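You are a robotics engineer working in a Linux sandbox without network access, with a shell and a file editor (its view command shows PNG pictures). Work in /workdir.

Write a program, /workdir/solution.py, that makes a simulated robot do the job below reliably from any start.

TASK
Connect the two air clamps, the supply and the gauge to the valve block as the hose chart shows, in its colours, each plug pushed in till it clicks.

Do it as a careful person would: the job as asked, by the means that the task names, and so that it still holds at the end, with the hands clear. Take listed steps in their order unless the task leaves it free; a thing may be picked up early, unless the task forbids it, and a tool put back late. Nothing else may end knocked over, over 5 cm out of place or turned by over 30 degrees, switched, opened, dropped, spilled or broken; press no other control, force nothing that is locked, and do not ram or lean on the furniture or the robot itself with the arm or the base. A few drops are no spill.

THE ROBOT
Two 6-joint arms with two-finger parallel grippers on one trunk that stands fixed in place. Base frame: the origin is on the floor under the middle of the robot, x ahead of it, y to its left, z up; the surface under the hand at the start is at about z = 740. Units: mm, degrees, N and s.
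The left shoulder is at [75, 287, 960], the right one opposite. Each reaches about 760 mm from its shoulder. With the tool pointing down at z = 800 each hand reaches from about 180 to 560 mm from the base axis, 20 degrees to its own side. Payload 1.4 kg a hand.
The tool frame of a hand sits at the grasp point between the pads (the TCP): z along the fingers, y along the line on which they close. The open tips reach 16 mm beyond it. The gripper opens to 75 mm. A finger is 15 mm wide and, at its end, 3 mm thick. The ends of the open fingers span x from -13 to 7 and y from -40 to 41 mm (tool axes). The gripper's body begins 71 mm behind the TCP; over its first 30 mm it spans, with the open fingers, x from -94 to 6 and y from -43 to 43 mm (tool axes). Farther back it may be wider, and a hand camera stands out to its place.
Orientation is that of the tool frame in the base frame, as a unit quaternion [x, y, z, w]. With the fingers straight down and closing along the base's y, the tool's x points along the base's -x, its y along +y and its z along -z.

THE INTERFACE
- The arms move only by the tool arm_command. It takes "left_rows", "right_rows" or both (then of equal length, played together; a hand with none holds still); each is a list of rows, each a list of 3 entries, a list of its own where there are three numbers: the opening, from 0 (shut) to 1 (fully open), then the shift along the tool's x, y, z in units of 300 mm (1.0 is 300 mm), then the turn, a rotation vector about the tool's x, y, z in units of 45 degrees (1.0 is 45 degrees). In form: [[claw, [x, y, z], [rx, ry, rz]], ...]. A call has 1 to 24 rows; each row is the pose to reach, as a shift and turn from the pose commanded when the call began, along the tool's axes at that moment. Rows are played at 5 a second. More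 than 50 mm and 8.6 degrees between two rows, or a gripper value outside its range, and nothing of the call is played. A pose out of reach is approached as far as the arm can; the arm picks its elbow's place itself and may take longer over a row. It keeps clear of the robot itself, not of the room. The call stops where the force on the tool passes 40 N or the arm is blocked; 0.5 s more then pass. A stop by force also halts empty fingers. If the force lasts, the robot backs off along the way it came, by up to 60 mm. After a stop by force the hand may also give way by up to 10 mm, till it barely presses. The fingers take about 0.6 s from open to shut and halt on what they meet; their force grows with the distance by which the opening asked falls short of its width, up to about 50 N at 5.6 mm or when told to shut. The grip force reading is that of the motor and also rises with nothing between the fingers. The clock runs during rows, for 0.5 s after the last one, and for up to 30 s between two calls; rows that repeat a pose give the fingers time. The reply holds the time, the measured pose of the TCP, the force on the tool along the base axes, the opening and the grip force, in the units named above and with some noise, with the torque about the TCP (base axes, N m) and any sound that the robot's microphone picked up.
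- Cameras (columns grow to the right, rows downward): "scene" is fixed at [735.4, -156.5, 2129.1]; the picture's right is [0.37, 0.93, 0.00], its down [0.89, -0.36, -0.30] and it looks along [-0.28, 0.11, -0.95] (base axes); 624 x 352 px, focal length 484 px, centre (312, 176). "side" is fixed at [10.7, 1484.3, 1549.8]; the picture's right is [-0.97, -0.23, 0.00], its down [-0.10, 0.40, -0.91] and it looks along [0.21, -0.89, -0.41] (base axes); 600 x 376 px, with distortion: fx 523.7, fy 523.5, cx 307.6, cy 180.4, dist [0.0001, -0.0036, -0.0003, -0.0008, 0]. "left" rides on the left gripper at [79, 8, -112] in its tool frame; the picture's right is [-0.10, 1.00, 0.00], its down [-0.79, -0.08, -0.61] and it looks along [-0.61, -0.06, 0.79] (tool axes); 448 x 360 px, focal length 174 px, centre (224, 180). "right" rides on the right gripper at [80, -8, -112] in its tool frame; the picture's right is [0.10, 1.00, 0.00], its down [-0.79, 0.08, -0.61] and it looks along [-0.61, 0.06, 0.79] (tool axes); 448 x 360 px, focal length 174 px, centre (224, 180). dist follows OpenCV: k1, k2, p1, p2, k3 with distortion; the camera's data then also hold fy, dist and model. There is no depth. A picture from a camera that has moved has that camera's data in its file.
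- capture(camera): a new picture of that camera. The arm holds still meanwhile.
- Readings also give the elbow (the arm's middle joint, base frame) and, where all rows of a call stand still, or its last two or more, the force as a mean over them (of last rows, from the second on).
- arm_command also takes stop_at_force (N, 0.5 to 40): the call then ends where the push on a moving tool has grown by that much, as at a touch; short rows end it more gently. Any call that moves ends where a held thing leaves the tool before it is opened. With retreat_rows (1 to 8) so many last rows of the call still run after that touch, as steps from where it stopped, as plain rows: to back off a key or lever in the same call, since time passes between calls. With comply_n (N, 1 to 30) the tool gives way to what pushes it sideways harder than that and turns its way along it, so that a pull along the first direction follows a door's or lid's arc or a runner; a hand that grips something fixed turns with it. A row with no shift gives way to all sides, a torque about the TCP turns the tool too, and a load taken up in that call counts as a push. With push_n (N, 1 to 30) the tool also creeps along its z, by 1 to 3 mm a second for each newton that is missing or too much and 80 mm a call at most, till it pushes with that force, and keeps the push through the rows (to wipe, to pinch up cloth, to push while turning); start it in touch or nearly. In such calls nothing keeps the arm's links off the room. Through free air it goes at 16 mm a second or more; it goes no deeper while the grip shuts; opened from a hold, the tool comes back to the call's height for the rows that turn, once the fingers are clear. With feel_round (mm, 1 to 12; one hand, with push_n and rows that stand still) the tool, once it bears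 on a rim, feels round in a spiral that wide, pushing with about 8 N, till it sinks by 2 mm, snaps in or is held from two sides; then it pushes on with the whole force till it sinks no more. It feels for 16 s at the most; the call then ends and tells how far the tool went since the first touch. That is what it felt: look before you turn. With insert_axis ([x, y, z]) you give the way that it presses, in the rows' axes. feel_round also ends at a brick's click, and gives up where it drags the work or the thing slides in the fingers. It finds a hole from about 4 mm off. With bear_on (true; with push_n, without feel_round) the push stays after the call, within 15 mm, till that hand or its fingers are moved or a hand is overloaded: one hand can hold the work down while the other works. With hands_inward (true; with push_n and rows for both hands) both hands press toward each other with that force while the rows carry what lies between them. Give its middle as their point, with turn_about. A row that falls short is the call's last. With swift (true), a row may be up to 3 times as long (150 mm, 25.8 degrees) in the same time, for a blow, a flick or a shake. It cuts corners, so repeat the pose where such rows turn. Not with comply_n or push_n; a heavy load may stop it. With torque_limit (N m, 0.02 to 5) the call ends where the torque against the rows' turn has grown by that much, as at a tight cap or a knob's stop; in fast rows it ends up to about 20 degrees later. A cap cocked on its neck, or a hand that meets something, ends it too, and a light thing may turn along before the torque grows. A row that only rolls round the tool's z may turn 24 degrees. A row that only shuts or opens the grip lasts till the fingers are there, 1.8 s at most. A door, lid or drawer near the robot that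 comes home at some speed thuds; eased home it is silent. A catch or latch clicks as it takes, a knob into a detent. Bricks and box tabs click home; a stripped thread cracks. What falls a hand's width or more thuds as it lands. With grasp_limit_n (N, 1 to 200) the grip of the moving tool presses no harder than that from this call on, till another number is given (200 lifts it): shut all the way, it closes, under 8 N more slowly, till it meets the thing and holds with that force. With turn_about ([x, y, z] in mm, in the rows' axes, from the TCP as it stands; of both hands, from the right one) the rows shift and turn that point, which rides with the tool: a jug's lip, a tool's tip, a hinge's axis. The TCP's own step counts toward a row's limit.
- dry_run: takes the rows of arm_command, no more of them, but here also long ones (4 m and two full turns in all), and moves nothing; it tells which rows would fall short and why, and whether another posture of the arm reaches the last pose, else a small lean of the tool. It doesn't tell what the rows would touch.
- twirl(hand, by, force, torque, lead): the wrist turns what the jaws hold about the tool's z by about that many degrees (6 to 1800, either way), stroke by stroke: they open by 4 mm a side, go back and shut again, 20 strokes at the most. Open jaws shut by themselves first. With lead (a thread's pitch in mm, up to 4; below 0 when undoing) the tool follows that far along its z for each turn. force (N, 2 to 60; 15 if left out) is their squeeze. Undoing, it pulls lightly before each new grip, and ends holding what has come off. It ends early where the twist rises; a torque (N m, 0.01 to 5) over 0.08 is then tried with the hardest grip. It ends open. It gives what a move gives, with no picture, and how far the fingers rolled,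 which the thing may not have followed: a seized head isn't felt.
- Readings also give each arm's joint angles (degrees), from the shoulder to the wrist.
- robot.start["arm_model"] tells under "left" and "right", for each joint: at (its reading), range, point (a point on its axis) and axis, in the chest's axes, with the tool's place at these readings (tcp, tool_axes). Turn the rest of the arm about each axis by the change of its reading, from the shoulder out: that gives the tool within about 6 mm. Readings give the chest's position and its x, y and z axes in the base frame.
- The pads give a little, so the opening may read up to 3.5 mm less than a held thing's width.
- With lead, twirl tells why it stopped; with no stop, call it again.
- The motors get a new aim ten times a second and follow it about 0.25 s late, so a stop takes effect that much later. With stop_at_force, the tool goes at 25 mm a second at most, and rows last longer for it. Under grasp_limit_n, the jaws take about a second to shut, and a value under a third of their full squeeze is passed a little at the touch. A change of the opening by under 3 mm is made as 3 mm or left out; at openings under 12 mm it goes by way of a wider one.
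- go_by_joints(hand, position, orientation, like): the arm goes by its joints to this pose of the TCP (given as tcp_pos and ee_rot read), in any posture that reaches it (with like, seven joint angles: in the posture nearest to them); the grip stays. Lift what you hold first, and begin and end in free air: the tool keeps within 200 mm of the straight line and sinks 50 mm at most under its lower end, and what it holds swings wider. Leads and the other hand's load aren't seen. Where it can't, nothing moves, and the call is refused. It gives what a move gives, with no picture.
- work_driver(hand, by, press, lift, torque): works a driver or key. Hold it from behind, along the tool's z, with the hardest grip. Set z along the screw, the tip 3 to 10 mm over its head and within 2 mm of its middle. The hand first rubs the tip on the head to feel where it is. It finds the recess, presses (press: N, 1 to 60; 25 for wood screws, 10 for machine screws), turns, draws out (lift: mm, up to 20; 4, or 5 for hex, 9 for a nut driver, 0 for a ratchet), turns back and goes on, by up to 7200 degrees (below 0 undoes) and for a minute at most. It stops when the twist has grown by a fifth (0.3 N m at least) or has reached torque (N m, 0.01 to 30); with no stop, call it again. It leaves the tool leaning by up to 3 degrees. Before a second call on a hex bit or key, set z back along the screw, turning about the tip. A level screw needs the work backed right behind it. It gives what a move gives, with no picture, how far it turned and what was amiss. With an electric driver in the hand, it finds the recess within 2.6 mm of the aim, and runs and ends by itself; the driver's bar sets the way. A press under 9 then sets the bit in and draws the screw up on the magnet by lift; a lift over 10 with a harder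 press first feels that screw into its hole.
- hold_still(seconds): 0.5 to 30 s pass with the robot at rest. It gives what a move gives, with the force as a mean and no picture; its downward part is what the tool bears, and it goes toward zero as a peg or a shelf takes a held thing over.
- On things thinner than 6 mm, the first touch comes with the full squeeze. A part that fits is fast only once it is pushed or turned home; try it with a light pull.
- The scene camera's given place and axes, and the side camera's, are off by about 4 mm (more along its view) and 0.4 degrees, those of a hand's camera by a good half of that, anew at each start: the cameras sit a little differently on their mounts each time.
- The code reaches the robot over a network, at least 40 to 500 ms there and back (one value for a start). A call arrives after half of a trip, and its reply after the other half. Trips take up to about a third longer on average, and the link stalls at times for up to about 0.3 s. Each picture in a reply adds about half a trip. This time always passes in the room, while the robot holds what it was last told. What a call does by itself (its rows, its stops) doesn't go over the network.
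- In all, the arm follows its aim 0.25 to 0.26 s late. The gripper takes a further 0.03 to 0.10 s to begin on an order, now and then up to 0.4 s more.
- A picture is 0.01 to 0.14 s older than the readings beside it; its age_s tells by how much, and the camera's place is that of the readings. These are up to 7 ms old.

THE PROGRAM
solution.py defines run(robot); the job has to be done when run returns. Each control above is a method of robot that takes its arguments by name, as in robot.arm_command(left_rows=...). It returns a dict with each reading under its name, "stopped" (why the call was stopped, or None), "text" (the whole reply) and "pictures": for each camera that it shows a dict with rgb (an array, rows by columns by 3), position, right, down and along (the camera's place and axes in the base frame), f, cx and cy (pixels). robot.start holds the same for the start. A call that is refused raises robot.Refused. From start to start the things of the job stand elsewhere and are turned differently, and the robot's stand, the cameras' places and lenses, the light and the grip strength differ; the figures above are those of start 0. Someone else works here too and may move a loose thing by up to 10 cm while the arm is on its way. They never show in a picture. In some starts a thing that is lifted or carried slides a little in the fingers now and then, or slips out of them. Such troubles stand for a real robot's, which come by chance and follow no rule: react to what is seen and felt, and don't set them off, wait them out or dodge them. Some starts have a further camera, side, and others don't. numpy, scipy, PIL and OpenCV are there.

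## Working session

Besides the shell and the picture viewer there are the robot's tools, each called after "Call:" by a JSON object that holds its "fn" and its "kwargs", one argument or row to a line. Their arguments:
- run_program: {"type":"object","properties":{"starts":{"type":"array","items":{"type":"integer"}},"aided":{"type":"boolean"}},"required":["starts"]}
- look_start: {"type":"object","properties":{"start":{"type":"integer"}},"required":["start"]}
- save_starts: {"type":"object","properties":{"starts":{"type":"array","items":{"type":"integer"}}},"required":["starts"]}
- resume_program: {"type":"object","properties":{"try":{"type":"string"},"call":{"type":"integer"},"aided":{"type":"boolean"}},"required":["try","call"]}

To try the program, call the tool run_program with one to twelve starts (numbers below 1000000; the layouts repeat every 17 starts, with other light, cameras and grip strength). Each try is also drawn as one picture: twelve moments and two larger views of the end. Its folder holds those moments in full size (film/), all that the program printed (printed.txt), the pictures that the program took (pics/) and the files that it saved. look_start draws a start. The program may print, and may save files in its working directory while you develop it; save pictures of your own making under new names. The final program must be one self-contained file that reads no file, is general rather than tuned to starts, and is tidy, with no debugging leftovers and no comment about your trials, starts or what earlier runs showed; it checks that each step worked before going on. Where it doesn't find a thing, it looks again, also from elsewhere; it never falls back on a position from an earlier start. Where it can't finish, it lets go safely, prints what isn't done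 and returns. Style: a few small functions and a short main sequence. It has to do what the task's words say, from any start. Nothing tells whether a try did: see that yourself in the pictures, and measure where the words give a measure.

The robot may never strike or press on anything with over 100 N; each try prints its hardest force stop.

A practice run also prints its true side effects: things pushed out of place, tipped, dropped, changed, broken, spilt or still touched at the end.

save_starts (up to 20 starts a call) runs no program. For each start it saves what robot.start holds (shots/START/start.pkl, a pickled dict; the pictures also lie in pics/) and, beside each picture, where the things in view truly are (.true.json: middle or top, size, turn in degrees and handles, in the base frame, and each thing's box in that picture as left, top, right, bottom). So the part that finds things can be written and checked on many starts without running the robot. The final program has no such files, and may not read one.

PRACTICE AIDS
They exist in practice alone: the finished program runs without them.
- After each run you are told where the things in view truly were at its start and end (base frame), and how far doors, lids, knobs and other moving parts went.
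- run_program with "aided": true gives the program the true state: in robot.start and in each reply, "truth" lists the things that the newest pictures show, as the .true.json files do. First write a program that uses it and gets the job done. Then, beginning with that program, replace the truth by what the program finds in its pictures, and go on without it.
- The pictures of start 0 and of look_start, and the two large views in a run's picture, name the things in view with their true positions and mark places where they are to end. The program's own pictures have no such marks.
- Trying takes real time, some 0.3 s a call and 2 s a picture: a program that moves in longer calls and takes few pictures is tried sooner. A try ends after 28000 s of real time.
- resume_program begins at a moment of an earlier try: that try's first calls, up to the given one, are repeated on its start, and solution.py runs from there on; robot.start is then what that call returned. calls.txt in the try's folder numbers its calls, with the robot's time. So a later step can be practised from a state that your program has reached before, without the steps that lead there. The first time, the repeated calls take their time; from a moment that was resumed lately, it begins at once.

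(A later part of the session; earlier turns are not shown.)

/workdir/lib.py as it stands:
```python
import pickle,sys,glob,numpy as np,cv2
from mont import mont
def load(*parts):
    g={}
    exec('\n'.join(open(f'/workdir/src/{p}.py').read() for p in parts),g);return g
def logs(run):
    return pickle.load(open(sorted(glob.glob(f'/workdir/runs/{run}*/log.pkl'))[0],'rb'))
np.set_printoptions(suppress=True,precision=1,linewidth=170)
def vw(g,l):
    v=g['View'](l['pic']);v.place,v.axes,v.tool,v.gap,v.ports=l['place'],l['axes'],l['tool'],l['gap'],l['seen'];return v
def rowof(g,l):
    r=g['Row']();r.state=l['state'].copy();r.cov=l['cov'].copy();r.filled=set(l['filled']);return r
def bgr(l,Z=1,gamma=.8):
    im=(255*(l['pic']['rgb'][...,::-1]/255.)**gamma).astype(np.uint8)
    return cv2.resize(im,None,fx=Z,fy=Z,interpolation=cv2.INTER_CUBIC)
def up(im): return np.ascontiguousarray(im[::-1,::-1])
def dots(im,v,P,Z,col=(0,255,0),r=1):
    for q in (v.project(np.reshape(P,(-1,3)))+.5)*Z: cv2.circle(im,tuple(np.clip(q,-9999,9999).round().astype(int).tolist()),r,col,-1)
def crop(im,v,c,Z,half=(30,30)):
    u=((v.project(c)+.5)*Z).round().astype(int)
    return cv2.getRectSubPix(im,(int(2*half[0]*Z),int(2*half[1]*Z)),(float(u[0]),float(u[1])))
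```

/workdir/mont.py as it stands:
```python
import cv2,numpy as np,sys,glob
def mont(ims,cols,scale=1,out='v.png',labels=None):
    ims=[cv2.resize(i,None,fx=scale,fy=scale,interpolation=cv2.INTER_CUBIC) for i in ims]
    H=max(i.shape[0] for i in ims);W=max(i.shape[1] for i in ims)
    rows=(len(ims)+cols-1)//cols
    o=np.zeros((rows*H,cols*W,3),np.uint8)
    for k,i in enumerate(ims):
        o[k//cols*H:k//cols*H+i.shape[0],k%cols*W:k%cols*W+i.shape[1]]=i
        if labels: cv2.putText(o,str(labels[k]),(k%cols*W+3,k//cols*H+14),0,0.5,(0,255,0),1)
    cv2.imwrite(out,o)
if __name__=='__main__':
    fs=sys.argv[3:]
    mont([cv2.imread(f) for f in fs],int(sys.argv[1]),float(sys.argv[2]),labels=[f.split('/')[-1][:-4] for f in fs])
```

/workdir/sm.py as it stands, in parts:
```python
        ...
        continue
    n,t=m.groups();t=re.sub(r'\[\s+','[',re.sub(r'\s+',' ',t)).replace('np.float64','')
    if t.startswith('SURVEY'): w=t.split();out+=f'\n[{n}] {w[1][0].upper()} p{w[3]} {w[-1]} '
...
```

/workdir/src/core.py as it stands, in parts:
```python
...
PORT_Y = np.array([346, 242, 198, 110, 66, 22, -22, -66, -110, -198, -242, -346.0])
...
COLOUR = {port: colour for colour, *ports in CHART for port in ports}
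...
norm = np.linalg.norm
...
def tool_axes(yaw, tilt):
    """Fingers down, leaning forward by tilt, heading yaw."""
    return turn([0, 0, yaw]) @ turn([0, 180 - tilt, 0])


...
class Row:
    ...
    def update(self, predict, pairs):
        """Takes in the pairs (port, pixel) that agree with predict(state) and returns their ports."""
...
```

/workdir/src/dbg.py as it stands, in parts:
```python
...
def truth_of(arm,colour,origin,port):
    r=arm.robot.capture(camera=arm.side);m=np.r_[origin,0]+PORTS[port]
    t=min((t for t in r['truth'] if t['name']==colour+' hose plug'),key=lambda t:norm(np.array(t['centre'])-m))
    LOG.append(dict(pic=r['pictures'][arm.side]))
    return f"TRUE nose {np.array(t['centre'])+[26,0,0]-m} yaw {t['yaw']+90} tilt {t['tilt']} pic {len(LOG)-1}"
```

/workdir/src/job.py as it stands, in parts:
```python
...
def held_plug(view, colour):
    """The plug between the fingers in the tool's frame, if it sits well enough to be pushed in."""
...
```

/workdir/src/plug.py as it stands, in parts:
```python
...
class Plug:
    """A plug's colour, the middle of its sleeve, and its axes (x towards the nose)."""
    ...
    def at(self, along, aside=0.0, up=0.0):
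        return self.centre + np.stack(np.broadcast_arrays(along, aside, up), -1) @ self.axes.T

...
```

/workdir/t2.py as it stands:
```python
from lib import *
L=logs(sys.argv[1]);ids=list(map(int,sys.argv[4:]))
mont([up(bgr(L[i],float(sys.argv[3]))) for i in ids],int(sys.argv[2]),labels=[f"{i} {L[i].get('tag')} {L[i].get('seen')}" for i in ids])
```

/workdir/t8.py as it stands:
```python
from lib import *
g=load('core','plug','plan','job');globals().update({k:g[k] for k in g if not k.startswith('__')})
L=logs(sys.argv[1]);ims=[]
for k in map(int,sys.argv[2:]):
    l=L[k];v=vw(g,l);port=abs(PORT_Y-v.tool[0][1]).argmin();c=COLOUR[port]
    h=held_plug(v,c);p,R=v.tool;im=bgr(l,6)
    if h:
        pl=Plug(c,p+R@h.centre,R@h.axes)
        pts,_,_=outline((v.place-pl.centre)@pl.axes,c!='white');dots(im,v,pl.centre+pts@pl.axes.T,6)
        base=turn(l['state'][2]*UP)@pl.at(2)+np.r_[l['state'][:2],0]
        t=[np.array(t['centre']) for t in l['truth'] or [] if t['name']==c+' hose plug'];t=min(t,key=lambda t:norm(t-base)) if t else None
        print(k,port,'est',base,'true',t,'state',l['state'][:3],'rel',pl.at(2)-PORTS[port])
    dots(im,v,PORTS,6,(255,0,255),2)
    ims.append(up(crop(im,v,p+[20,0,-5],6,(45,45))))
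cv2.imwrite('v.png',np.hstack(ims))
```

```bash
cd /workdir; python3 t2.py 044 4 1.05 34 36 38 40 42 44 46 48 81 83 89 91 103 105 111 113; cp v.png v0.png; sed -n '/^\[166\]/,/^\[229\]/p' runs/044_start0/printed.txt | grep -v links | cut -c1-120
```

```text
[166] SURVEY left pic 34 [0, 1, 2, 4, 5] t289
        yellow [-26 294] y41 d27 s0.55 -> 3 e1.50 c1.50
        red [-68 -11] y-5 d1 s0.94 -> 6 e0.00 c1.00
        blue [-176  -16] y40 d2 s0.84 -> 7 e0.00 c1.00
        red [-56 -89] y0 d0 s0.95 -> 10 e0.24 c1.24
        blue [ -90 -157] y6 d5 s0.84 -> 9 e0.43 c1.43
[169] SHIFT yellow [-26 294] y41 d27 s0.55 (3,)
[173]    wob 19 [ 0.1  6.3  2.3]
[174]    again yellow [-25 295] y40 d28 s0.96 [ 1.6  0.3  0.5] pic 37
[175]    wob 15 [-1.9 -0.6  0.8]
[176]   pick (0, 30.0) True [-36.1 286.0 765.0] [  0.3   0.1  40.2] w13.3 t302
[177]   carry [-114.8  273.6  752.8] 775 err [ 10.7   3.4   6.5] w 13.3
[179]    ! ['heard: thud']
[185] SURVEY left pic 38 [0, 1, 2, 4, 5] t315
        yellow [-21 281] y23 d29 s0.62 -> 3 e1.50 c1.50
        red [-68 -11] y-5 d0 s0.95 -> 6 e0.00 c1.00
        blue [-177  -17] y40 d3 s0.83 -> 7 e0.00 c1.00
        red [-57 -89] y-1 d2 s0.95 -> 10 e0.24 c0.36
        blue [ -89 -159] y10 d0 s0.82 -> 9 e0.95 c1.95
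[188] SHIFT yellow [-21 281] y23 d29 s0.62 (3,)
[192]    wob 19 [-2.0 -0.7 -0.8]
[193]    again yellow [-20 279] y21 d30 s0.87 [-0.1 -1.8  0.4] pic 41
[194]    wob 15 [-0.4 -1.0  4.8]
[195]   pick (0, 30.0) True [-31.5 273.9 771.0] [ 0.2 -0.2 20.9] w13.7 t328
[196]   carry [-114.8  281.0  752.8] 781 err [ 13.7   0.5  10.9] w 13.3
[204] SURVEY left pic 42 [0, 1, 2, 4, 5] t340
        yellow [-24 270] y15 d29 s0.45 -> 3 e1.79 c1.79
        red [-68 -11] y-4 d-0 s0.93 -> 6 e0.00 c1.00
        blue [-177  -17] y35 d9 s0.91 -> 7 e0.00 c1.00
        red [-56 -89] y1 d-0 s0.97 -> 10 e0.29 c1.29
        blue [ -88 -158] y11 d-0 s0.85 -> 9 e0.90 c1.90
[207] SHIFT yellow [-24 270] y15 d29 s0.45 (3,)
[211]    wob 19 [ 1.5  0.1  0.7]
[212]    again yellow [-23 269] y14 d29 s0.96 [ 0.6 -1.9  0.1] pic 45
[213]    wob 15 [-3.5  0.6  3.7]
[214]   pick (-20, 30.0) True [-53.4 261.4 777.5] [ 0.5 -0.2 13.7] w8.9 t354
[215]   carry [-134.8  270.4  752.8] 787 err [ 10.7   1.9   6.3] w 5.2
[223] SURVEY left pic 46 [0, 1, 2, 4, 5] t366
        red [-68 -11] y-5 d0 s0.82 -> 6 e0.00 c1.00
        blue [-177  -18] y40 d3 s0.83 -> 7 e0.00 c1.00
        red [-56 -89] y-0 d1 s0.96 -> 10 e0.24 c1.24
        blue [ -89 -159] y10 d1 s0.79 -> 9 e0.90 c1.90
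[229] SURVEY left pic 49 [0, 1, 2, 4, 5] t375
```

View /workdir/v0.png

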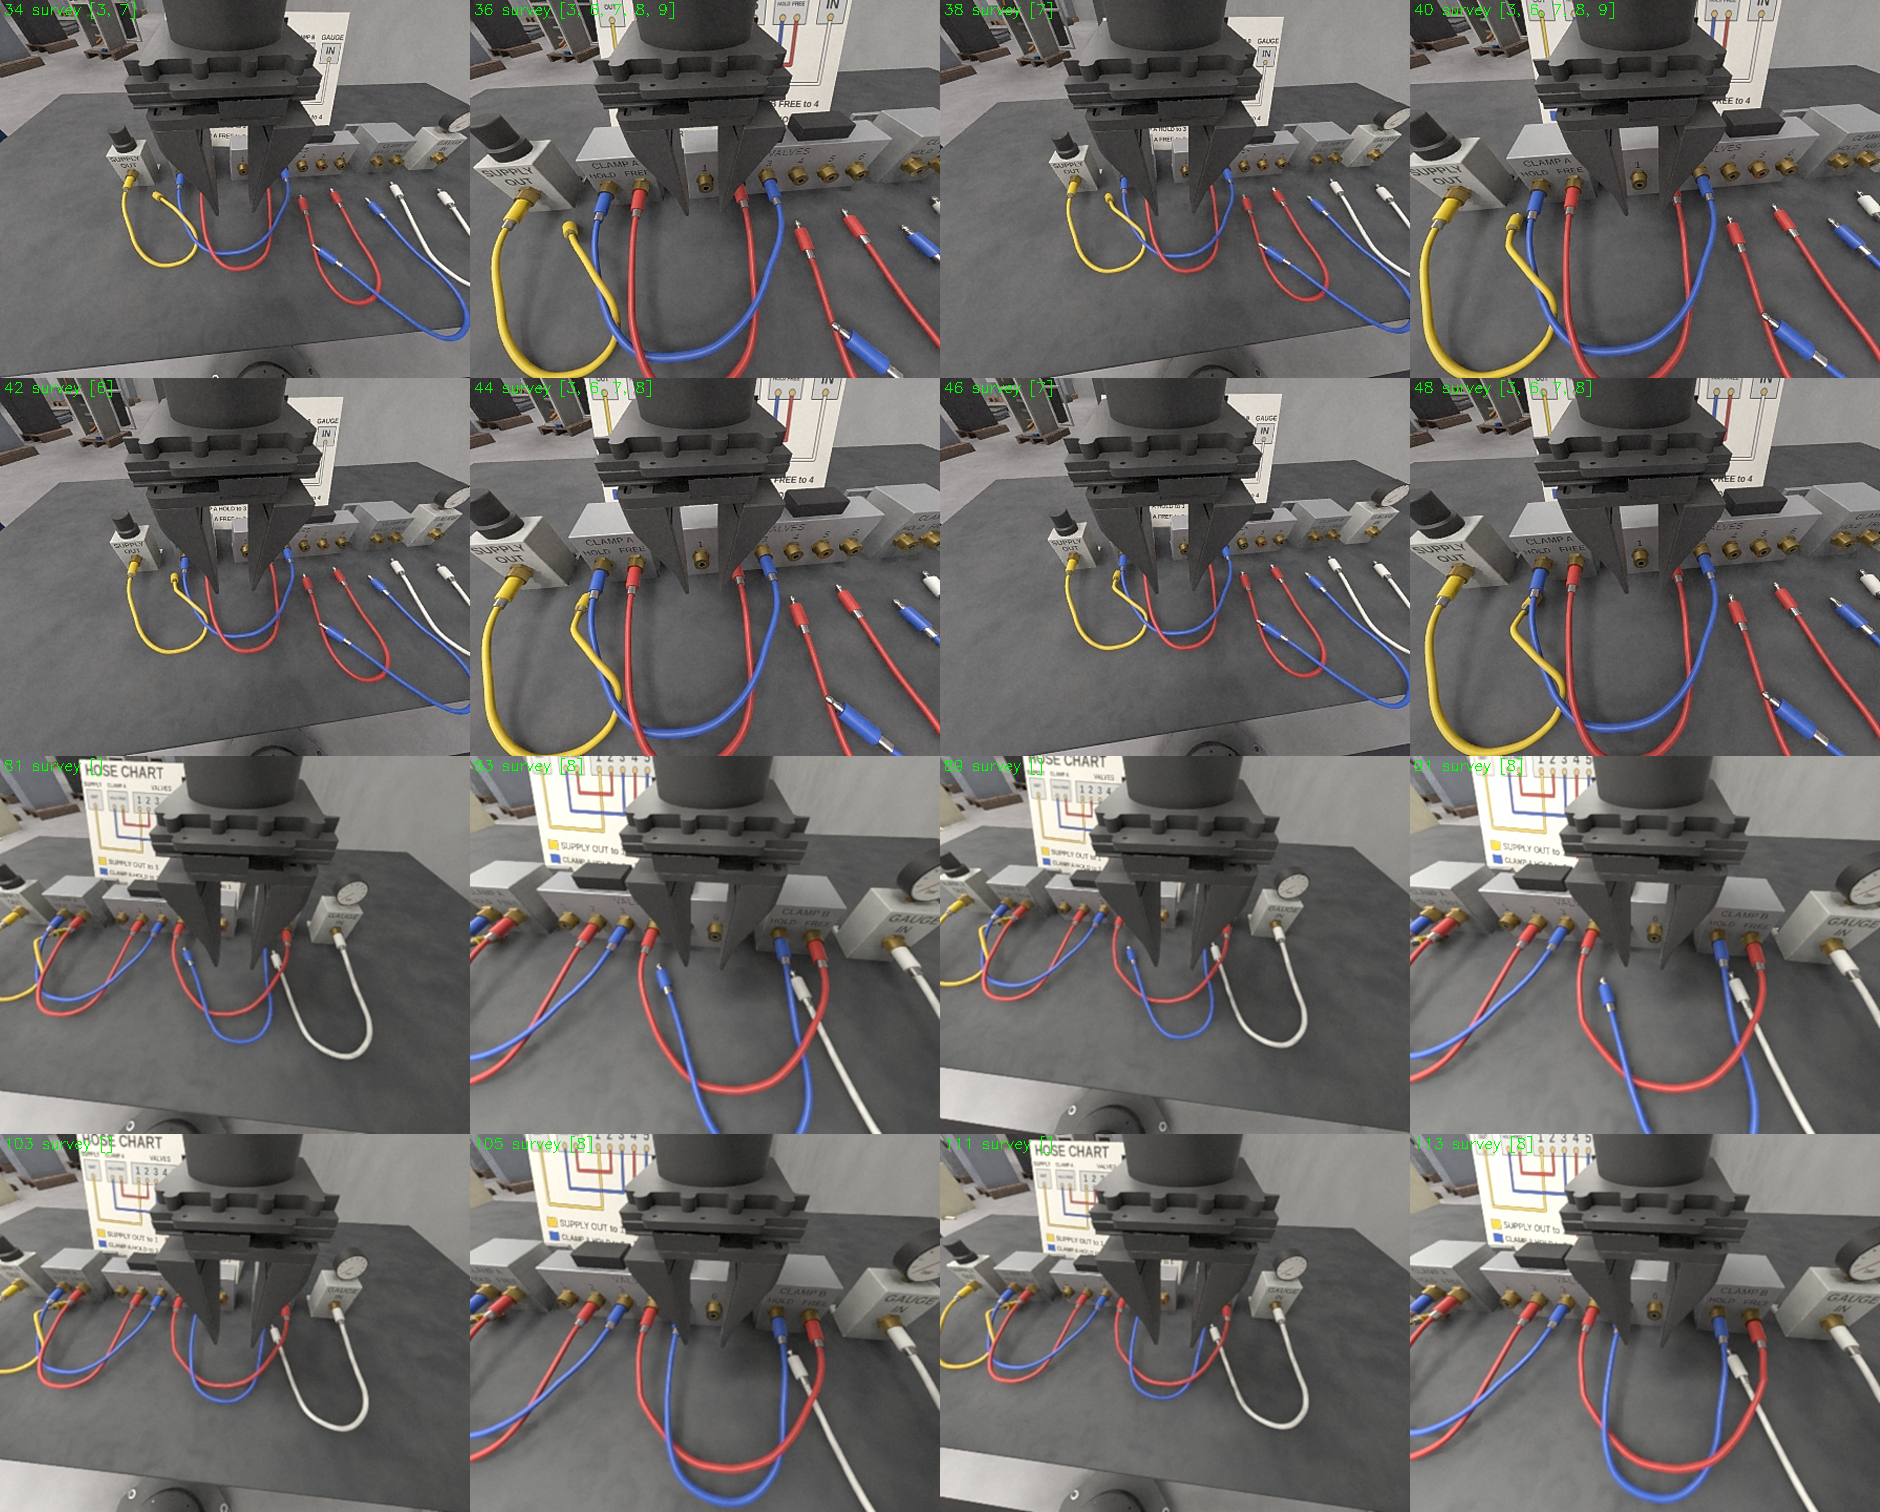

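```bash
cd /workdir
grep "held None" runs/045_start2/printed.txt; sed -i 's/    h=held_plug(v,c);p,R=v.tool;im=bgr(l,6)/    p,R=v.tool;im=bgr(l,6);ax=R@tool_axes(0,TILT).T\n    F=[fit_plug([v],Plug(c,p-ax@GRIP,ax),np.array([5,2,1.2,8,1.5]),start=s) for s in(0,7,-7)];print(k,[(round(f.score,2),(f.centre-p)@ax,turn_of(ax.T@f.axes)) for f in F]);f=max(F,key=lambda f:f.score);h=Plug(c,(f.centre-p)@R,R.T@f.axes)/; s/^cv2.imwrite.*/mont(ims,4)/' t8.py; python3 t8.py 045 $(grep "held None" runs/045_start2/printed.txt | awk '{print $NF}') 13 105 | sed 's/array//g;s/np.float64//g'
```

```text
[26]   held None w 13.3 ports [0, 3, 4, 5, 6] pic 8
[98]   held None w 13.4 ports [1, 3, 5, 7, 8, 9, 10] pic 23
[118]   held None w 13.8 ports [1, 3, 5, 7, 8, 9, 10] pic 28
[244]   held None w 13.4 ports [3] pic 52
[333]   held None w 13.4 ports [2, 3, 6, 7, 8, 9, 10] pic 74
[377]   held None w 13.3 ports [2, 3, 7, 8, 9, 10] pic 84
[453]   held None w 13.4 ports [2, 3, 7, 8] pic 100
8 [((0.5), ([ 23.6,  -4.1, -10.1]), ([ 0. ,  1.5, -0.9])), ((0.57), ([ 26.1,  -4.3, -10.4]), ([ 0. ,  4.6, -1.1])), ((0.46), ([ 22.6,  -3.9, -10.1]), ([ 0. ,  0.4, -0.9]))]
8 1 est [435.9 242.7 778.2] true [441. 240. 780.] state [472.    3.1   0.1] rel [-35.4  -2.3  -7.1]
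23 [((0.35), ([19.1, -3.9, -9.9]), ([ 0. , -0.4, -2.9])), ((0.35), ([ 19.2,  -3.9, -10. ]), ([ 0. , -0.4, -2.8])), ((0.29), ([17.5, -3. , -9.9]), ([ 0. , -3.2, -3.7]))]
23 5 est [426.5  25.5 774.9] true [435.  21. 776.] state [472.    4.5   0.3] rel [-45.3  -0.7 -10.4]
28 [((0.6), ([25.2, -4.5, -9.6]), ([-0. , -2.6, -2.9])), ((0.59), ([25.4, -4.7, -9.7]), ([-0. , -2.8, -2.5])), ((0.31), ([15.2, -1.5, -9.4]), ([ -0. , -20.3,  -3.1]))]
28 5 est [434.7  26.9 778.4] true [433.  23. 783.] state [472.3   4.1   0.3] rel [-37.5   1.   -6.9]
52 [((0.54), ([ 18.1,  -4.1, -10.2]), ([-0. ,  0.2,  0.9])), ((0.54), ([ 18.2,  -4.2, -10.3]), ([-0. ,  0.2,  0.9])), ((0.55), ([ 18.6,  -4.3, -10.5]), ([-0. ,  0.1,  0.9]))]
52 1 est [428.8 242.9 777.7] true [436. 240. 780.] state [473.1   3.6   0.2] rel [-43.4  -2.5  -7.6]
74 [((0.54), ([ 16.3,   2.9, -11.1]), ([-0. , -0.5,  0.5])), ((0.56), ([ 16.5,   2.9, -11.2]), ([ 0. , -0.5,  0.5])), ((0.54), ([ 16.4,   2.9, -11.1]), ([ 0. , -0.5,  0.5]))]
74 6 est [424.3 -21.6 779.2] true [439. -21. 779.] state [470.3  -0.4  -0.3] rel [-45.9   0.6  -6.1]
84 [((0.43), ([ 17.9,   3.7, -10. ]), ([ 0. , -1. ,  0.5])), ((0.41), ([ 17.1,   3.6, -10.1]), ([-0. , -3.1,  0.2])), ((0.43), ([17.9,  3.6, -9.9]), ([-0. , -0.9,  0.5]))]
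84 7 est [423.7 -67.5 777.6] true [440. -67. 777.] state [469.8  -1.2  -0.3] rel [-45.7  -0.6  -7.7]
100 [((0.5), ([ 15.4,   3.4, -10. ]), ([-0. , -2. ,  0.9])), ((0.5), ([ 15.4,   3.4, -10. ]), ([-0. , -2. ,  0.8])), ((0.5), ([ 15.3,   3.4, -10. ]), ([-0. , -2. ,  0.9]))]
100 7 est [420.9 -68.8 776.6] true [435. -68. 777.] state [469.8  -1.5  -0.3] rel [-48.5  -1.6  -8.7]
13 [((0.81), ([ 12.5,  -4.5, -11.8]), ([-0. ,  1.4, -1.1])), ((0.81), ([ 12.5,  -4.4, -11.8]), ([-0. ,  1.4, -1.1])), ((0.81), ([ 12.6,  -4.4, -11.9]), ([ 0. ,  1.4, -1.1]))]
13 2 est [421.  198.7 779.6] true [434. 196. 779.] state [471.8   3.2   0.2] rel [-50.   -2.3  -5.7]
105 [((0.76), ([ 17. ,   2.8, -10. ]), ([-0. ,  1.7,  1.4])), ((0.76), ([ 17.1,   2.8, -10. ]), ([-0. ,  1.7,  1.5])), ((0.76), ([17. ,  2.7, -9.9]), ([-0. ,  1.7,  1.5]))]
105 8 est [ 424.1 -109.5  779.2] true None state [469.9  -1.4  -0.3] rel [-45.2   1.6  -6.1]
```

View /workdir/v.png

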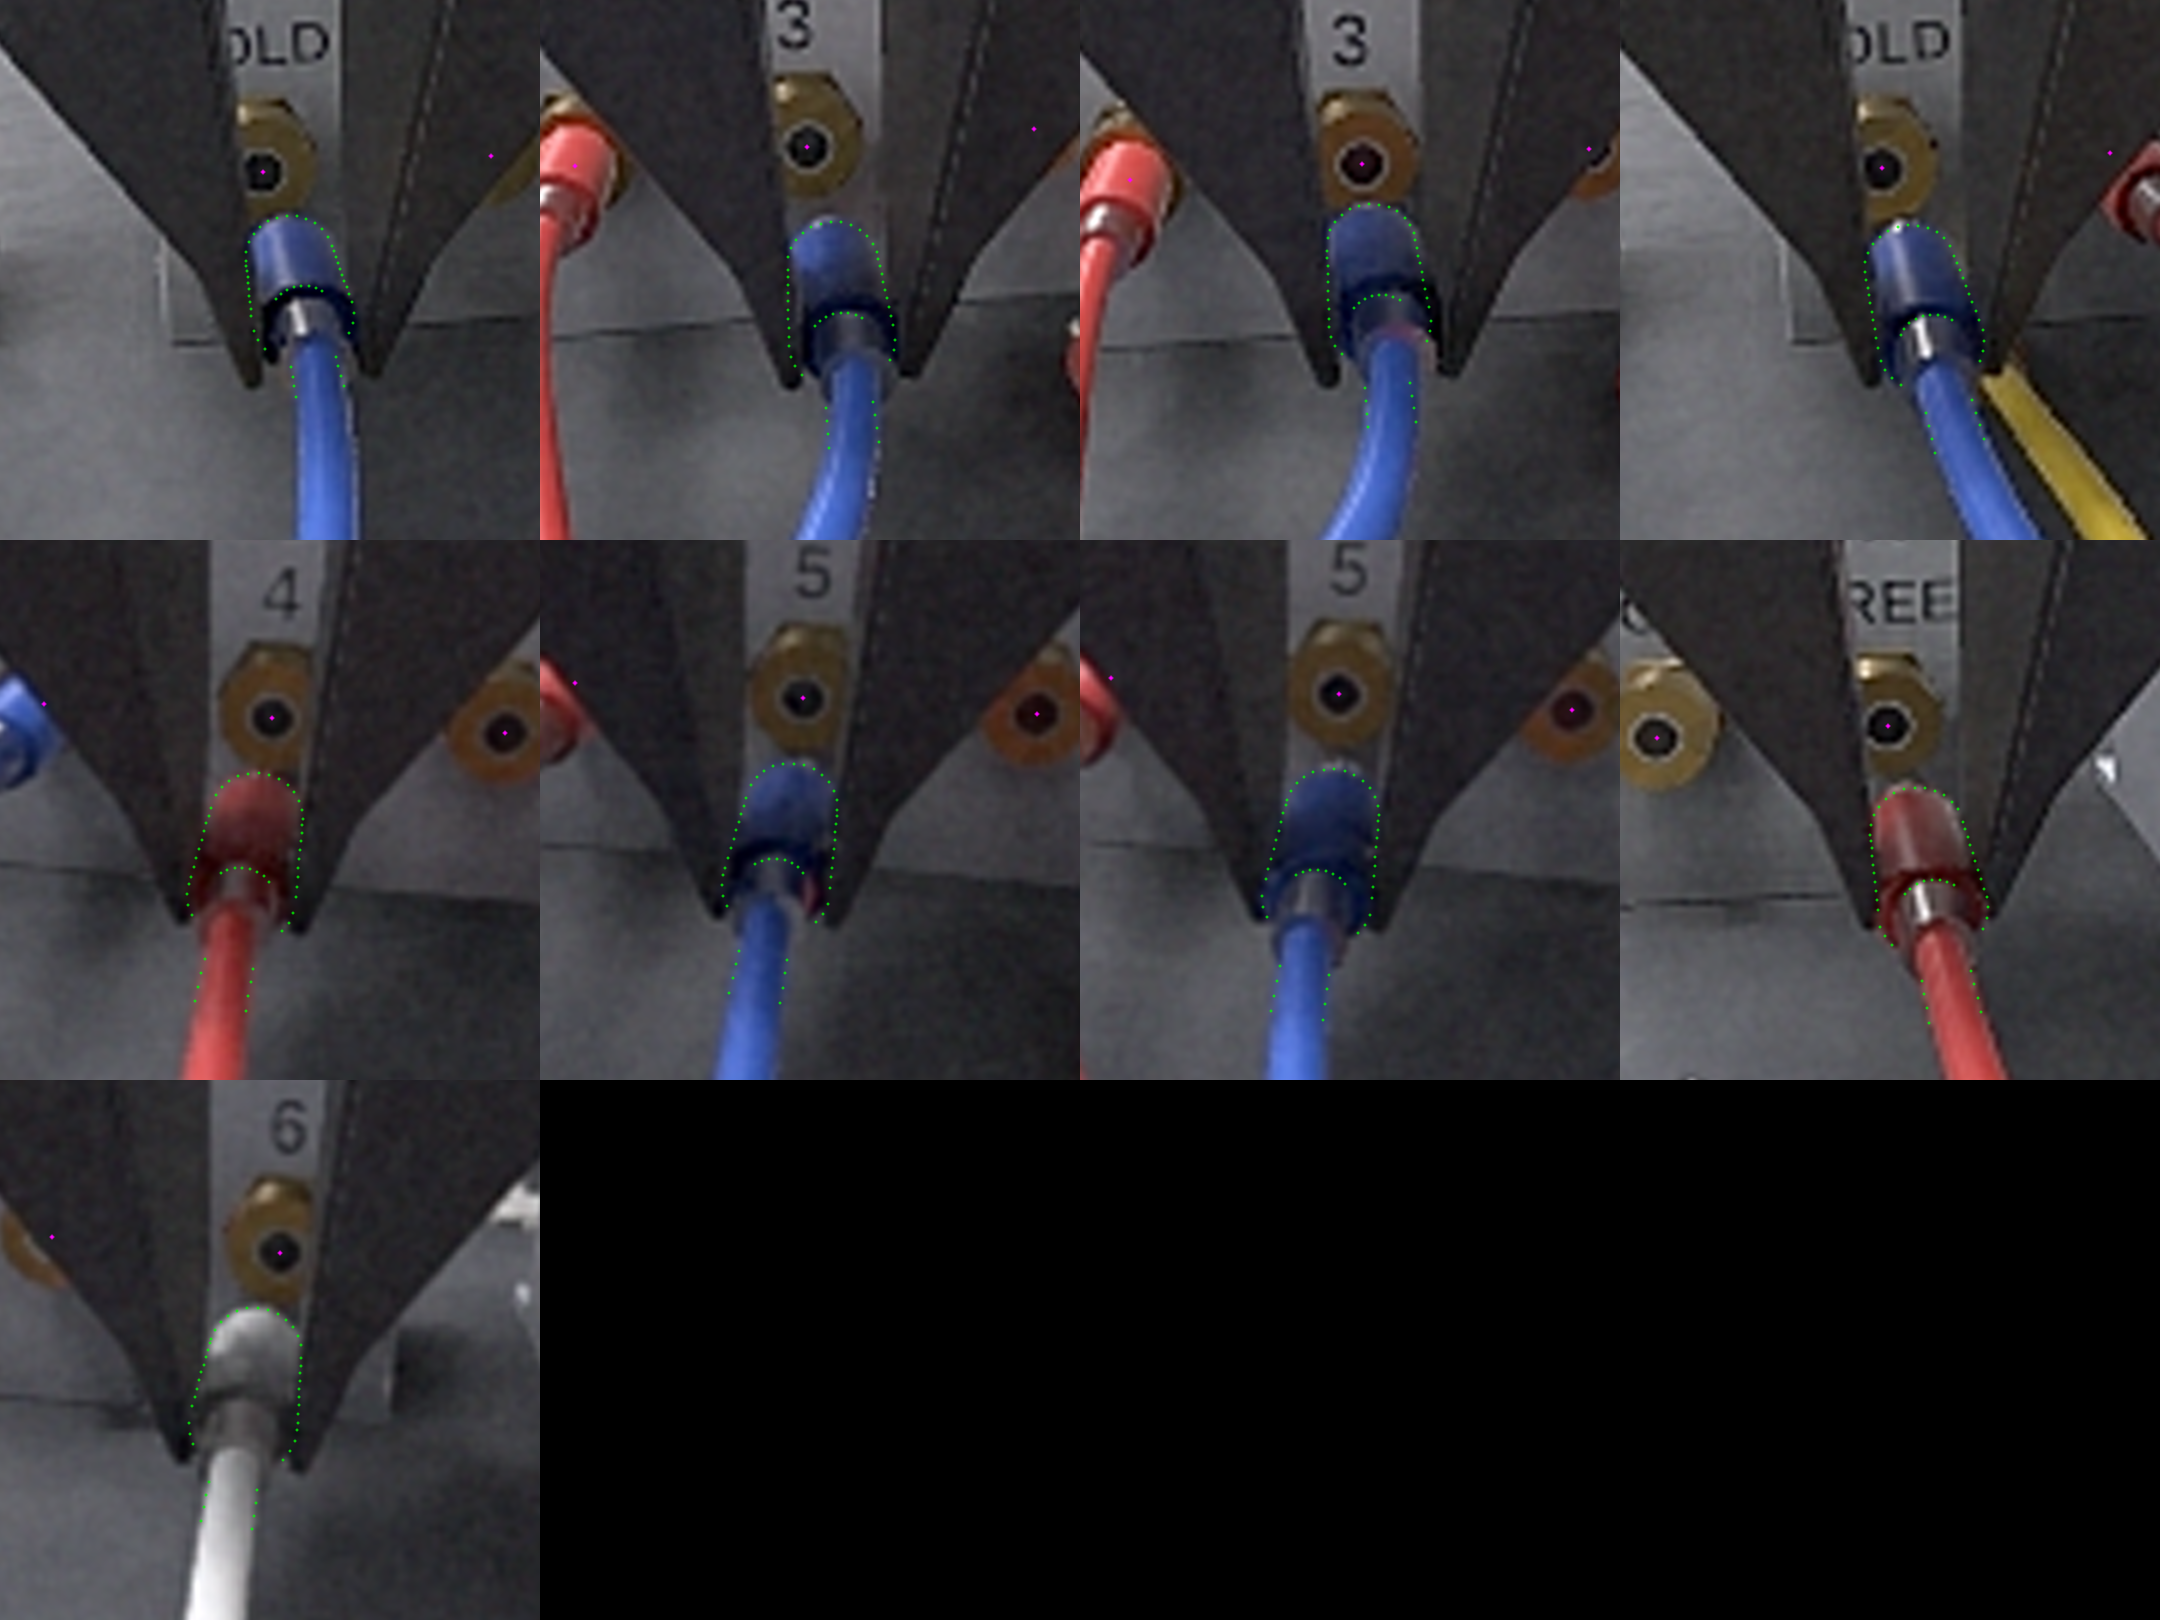

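```bash
cd /workdir; cat > t10.py <<'E'
from lib import *
import re
g=load('core','plug','plan','job');globals().update({k:g[k] for k in g if not k.startswith('__')})
run=sys.argv[1];L=logs(run);O=np.array(eval(sys.argv[2]))
txt=open(glob.glob(f'runs/{run}*/printed.txt')[0]).read().split('\n')
for i,l in enumerate(txt):
    m=re.search(r'held (.*) w .*pic (\d+)',l)
    if not m: continue
    k=int(m.group(2));v=vw(g,L[k]);p,R=v.tool;port=abs(PORT_Y-p[1]).argmin();c=COLOUR[port]
    h=held_plug(v,c)
    if h is None: print(k,port,c,'None');continue
    pl=Plug(c,p+R@h.centre,R@h.axes)
    t=min((t for t in L[k]['truth'] if t['name']==c+' hose plug'),key=lambda t:norm(t['centre']-O-pl.at(2)),default=None)
    e=pl.at(2)-(t['centre']-O) if t else np.zeros(3)
    nx=' '.join(re.sub(r'\s+',' ',x[x.index(']')+1:]).split('prev')[0] for x in txt[i+1:i+3] if 'touch' in x or 'push' in x)
    print(k,port,c[0],f's{h.score:.2f} a{(tool_axes(0,30)@h.centre)[0]:.0f} err{e} perp{e[2]+.42*e[0]:4.1f} yaw{pl.yaw:3.0f}/{t["yaw"]+90 if t else 0:2.0f} dip{pl.dip:3.0f}/{90-t["tilt"] if t else 0:2}',nx if len(sys.argv)>3 else '')
E
python3 t10.py 044 [486,-51,0] 1; python3 t10.py 045 [486,0,0] 1
```

```text
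8 2 r s1.00 a16 err[ 3.8 -1.  -0.3] perp 1.2 yaw  1/ 1 dip -0/-1  touch [ 5.6 0.2 -2.4] [-1.2 -2.1 2.1]   push 13 [12.1 -0.6 -0.7] [-0.3 -0.7 0.2]
13 4 r s1.00 a19 err[ 4.7 -1.  -0.8] perp 1.1 yaw -0/ 1 dip  0/ 0  touch [ 6.8 -0.7 -2.1] [-1.4 -1.4 2.3]   push 13 [13.1 -1.0 -1.4] [-0.6 -0.7 1.7]
18 1 b s1.00 a18 err[ 3.4 -1.1 -0.4] perp 1.0 yaw -1/-1 dip -1/ 0  touch [ 5.5 -0.4 -2.1] [-0.6 -1.6 1.2]   push 13 [ 8.4 -1.2 -1.0] [-0.1 0.6 1.3]
19 1 b s1.00 a18 err[ 3.2 -1.4 -0.2] perp 1.1 yaw  1/ 1 dip -0/-1  touch [ 5.9 -0.0 -1.2] [-0.5 -1.8 1.5]   push 13 [11.0 -1.7 0.3] [-0.4 -0.6 0.2]
24 0 y s1.00 a18 err[ 4.4 -0.5 -1.4] perp 0.5 yaw  0/ 0 dip -1/-1  touch [ 6.7 0.1 -2.5] [-0.1 -2.0 -0.5]   push 13 [ 9.8 -1.1 -1.4] [-0.4 0.3 -0.6]
33 5 b s1.00 a16 err[ 2.8 -0.6 -0.4] perp 0.8 yaw -2/ 0 dip -1/-1  touch [ 4.1 -0.1 -1.6] [-1.1 -1.9 2.1]   push 13 [10.9 -1.2 0.4] [-0.7 -0.6 3.0]
65 11 w s1.00 a15 err[0. 0. 0.] perp 0.0 yaw  1/ 0 dip -1/ 0  touch [ 1.7 0.4 -1.2] [-0.1 -0.5 1.9]   push 13 [ 9.1 0.1 1.1] [-0.5 -0.2 0.2]
70 9 b s1.00 a17 err[ 2.8 -0.3  0.5] perp 1.7 yaw  0/ 0 dip  1/ 0  touch [ 3.1 0.6 -2.7] [ 0.0 -1.3 -0.4]   push 13 [ 10.5 1.6 0.5] [ 0.1 -1.7 -0.3]
75 10 r s1.00 a18 err[ 2.9 -0.5  0.4] perp 1.6 yaw -1/ 0 dip  1/ 0  touch [ 3.9 0.8 -2.2] [ 0.1 -1.1 0.5]   push 13 [11.0 -1.7 -0.5] [-0.2 -1.3 0.4]
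80 6 r s1.00 a14 err[ 1.6 -0.5  0.8] perp 1.5 yaw  1/-1 dip  0/-1  touch [ 3.2 1.6 -2.0] [ 0.6 -1.4 -2.4]   push 13 [ 10.2 1.7 0.2] [ 0.2 -1.0 -2.1]
93 7 b s1.00 a15 err[ 3.5 -0.2 -0. ] perp 1.4 yaw  0/-1 dip -3/-3  touch [ 5.0 0.3 -1.9] [ 0.8 -1.5 -2.3]   push 13 [ 7.8 1.0 -0.6] [-0.1 2.2 -1.3]
94 7 b s1.00 a15 err[ 3.4 -0.4  0.5] perp 1.9 yaw -0/-1 dip -3/-4  touch [ 5.5 0.9 -0.4] [ 1.2 -1.9 -2.3]   push 13 [ 7.5 1.2 0.1] [-0.1 3.0 -1.4]
95 7 b s1.00 a17 err[ 1.7 -1.7 -1.2] perp-0.5 yaw -2/-1 dip -3/-4  touch [ 5.9 -0.0 -1.0] [ 1.2 -1.7 -2.4]   push 13 [ 7.9 0.4 -0.9] [ 0.2 3.2 0.4]
96 7 b s1.00 a15 err[2.6 0.3 0.2] perp 1.3 yaw -0/-1 dip -3/-4  touch [ 2.9 2.7 -5.2] [ 0.5 -1.2 -2.2]   push 13 [ 3.3 2.9 -2.5] [ 0.1 3.1 -0.9]
97 7 b s1.00 a15 err[ 2.2 -0.2  0. ] perp 1.0 yaw -0/-1 dip -2/-3  touch [ 2.6 0.0 -7.4] [ 0.5 -1.1 -2.3]   push 13 [ 2.9 0.6 -5.1] [-0.3 2.4 -0.9]
102 7 b s1.00 a12 err[ 3.  -0.3 -0.3] perp 1.0 yaw  0/ 0 dip -1/-2  touch [ 4.7 0.8 -1.9] [ 0.7 -1.7 -2.4]   push 13 [10.6 1.0 -0.5] [ 0.6 0.1 -1.3]
155 3 yellow None
8 1 blue None
13 2 r s1.00 a12 err[ 2.  -0.3  0.6] perp 1.4 yaw -0/ 1 dip  0/-1  touch [ 4.3 -0.7 -1.7] [-1.5 -2.1 2.4]   push 13 [ 9.6 -2.6 0.3] [-0.4 -2.1 0.9]
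18 4 r s1.00 a16 err[ 6.6 -0.7 -1.4] perp 1.3 yaw -1/ 0 dip  0/ 0  touch [ 8.2 -2.1 -2.5] [-1.7 -2.2 2.9]   push 13 [14.3 -2.7 -1.7] [-0.2 -1.4 2.2]
23 5 blue None
28 5 blue None
33 5 b s1.00 a22 err[11.3 -0.8 -3.4] perp 1.4 yaw -2/ 0 dip -2/-1  touch [ 6.5 2.1 -4.5] [-0.9 -1.1 2.8]   push 13 [12.1 -0.9 4.5] [-0.5 0.8 2.7]
34 5 b s1.00 a21 err[11.1 -1.  -2.8] perp 1.8 yaw -0/ 1 dip -3/-2  touch [ 5.9 -0.3 -2.1] [-1.3 -1.5 3.0]   push 13 [11.1 -1.8 6.3] [ 0.0 1.6 1.9]
35 5 b s1.00 a20 err[10.2 -0.6 -2.6] perp 1.7 yaw -1/ 1 dip -2/-2  touch [ 6.4 -1.7 -3.0] [-1.0 -1.3 2.7]   push 13 [10.6 -4.3 5.6] [-0.2 1.2 1.8]
36 5 b s1.00 a20 err[10.  -1.1 -2.4] perp 1.8 yaw -0/ 1 dip -3/-2  touch [ 5.6 5.3 -4.5] [-1.0 -1.2 3.3]   push 13 [ 10.3 3.1 4.4] [-0.0 1.1 1.3]
37 5 b s1.00 a20 err[10.6 -1.  -2.7] perp 1.7 yaw -0/ 1 dip -3/-2  touch [ 5.7 2.1 -6.1] [-0.7 -1.0 3.1]   push 13 [18.2 -1.6 -2.2] [-1.4 1.0 1.9]
42 0 y s1.00 a19 err[ 6.6  0.8 -1.7] perp 1.1 yaw  1/ 0 dip -6/-6 
43 0 y s1.00 a19 err[ 7.5 -0.1 -2.6] perp 0.5 yaw -0/-2 dip  0/ 0  touch [ 6.8 0.3 -3.8] [ 0.3 4.4 -2.1]   push 13 [14.9 1.2 -1.3] [ 0.2 4.8 -1.4]
52 1 blue None
57 1 b s1.00 a17 err[ 5.6 -0.9 -1. ] perp 1.3 yaw  1/ 0 dip  1/ 0  touch [ 6.7 1.3 -3.4] [-0.5 -2.0 1.6]   push 13 [14.1 -0.7 -1.5] [-0.6 -1.7 -0.5]
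74 6 red None
79 6 r s1.00 a12 err[0.8 0.7 0.3] perp 0.7 yaw -0/ 0 dip  1/ 0  touch [ 2.8 -0.5 -1.9] [ 1.7 -1.5 -3.1]   push 13 [ 8.4 0.8 -0.1] [ 0.7 -2.2 -1.2]
84 7 blue None
89 9 b s1.00 a15 err[ 3.2  1.2 -0.8] perp 0.5 yaw  0/ 0 dip  1/ 0  touch [ 3.3 -1.1 -5.1] [ 0.5 -1.5 -1.8]   push 13 [ 3.4 -0.8 -4.6] [-0.1 -0.7 -0.8]
90 9 b s1.00 a15 err[ 2.7  1.2 -0.3] perp 0.9 yaw  0/ 0 dip  1/ 0  touch [ 5.0 0.8 -1.1] [ 0.5 -2.0 -1.6]   push 13 [11.6 1.2 -0.5] [ 0.2 -1.5 -1.0]
95 10 r s1.00 a17 err[-0.   0.7  1.3] perp 1.3 yaw -1/ 0 dip  3/ 0  touch [ 2.5 0.2 -2.1] [ 0.8 -1.0 -1.5]   push 13 [ 8.4 0.8 -0.1] [ 0.1 -3.1 0.2]
100 7 blue None
105 8 w s1.00 a17 err[0. 0. 0.] perp 0.0 yaw  1/ 0 dip  1/ 0  touch [ 2.0 0.0 -1.6] [ 0.6 -1.0 -2.1]   push 13 [ 7.9 1.4 0.7] [ 0.4 -2.3 -1.8]
110 11 w s1.00 a19 err[0. 0. 0.] perp 0.0 yaw  0/ 0 dip  4/ 0 
111 11 w s1.00 a19 err[0. 0. 0.] perp 0.0 yaw  0/ 0 dip -1/ 0  touch [ 4.0 0.9 -2.2] [-0.3 -6.2 1.2]   push 13 [ 7.1 -1.2 -0.9] [-0.3 -4.9 -0.1]
```

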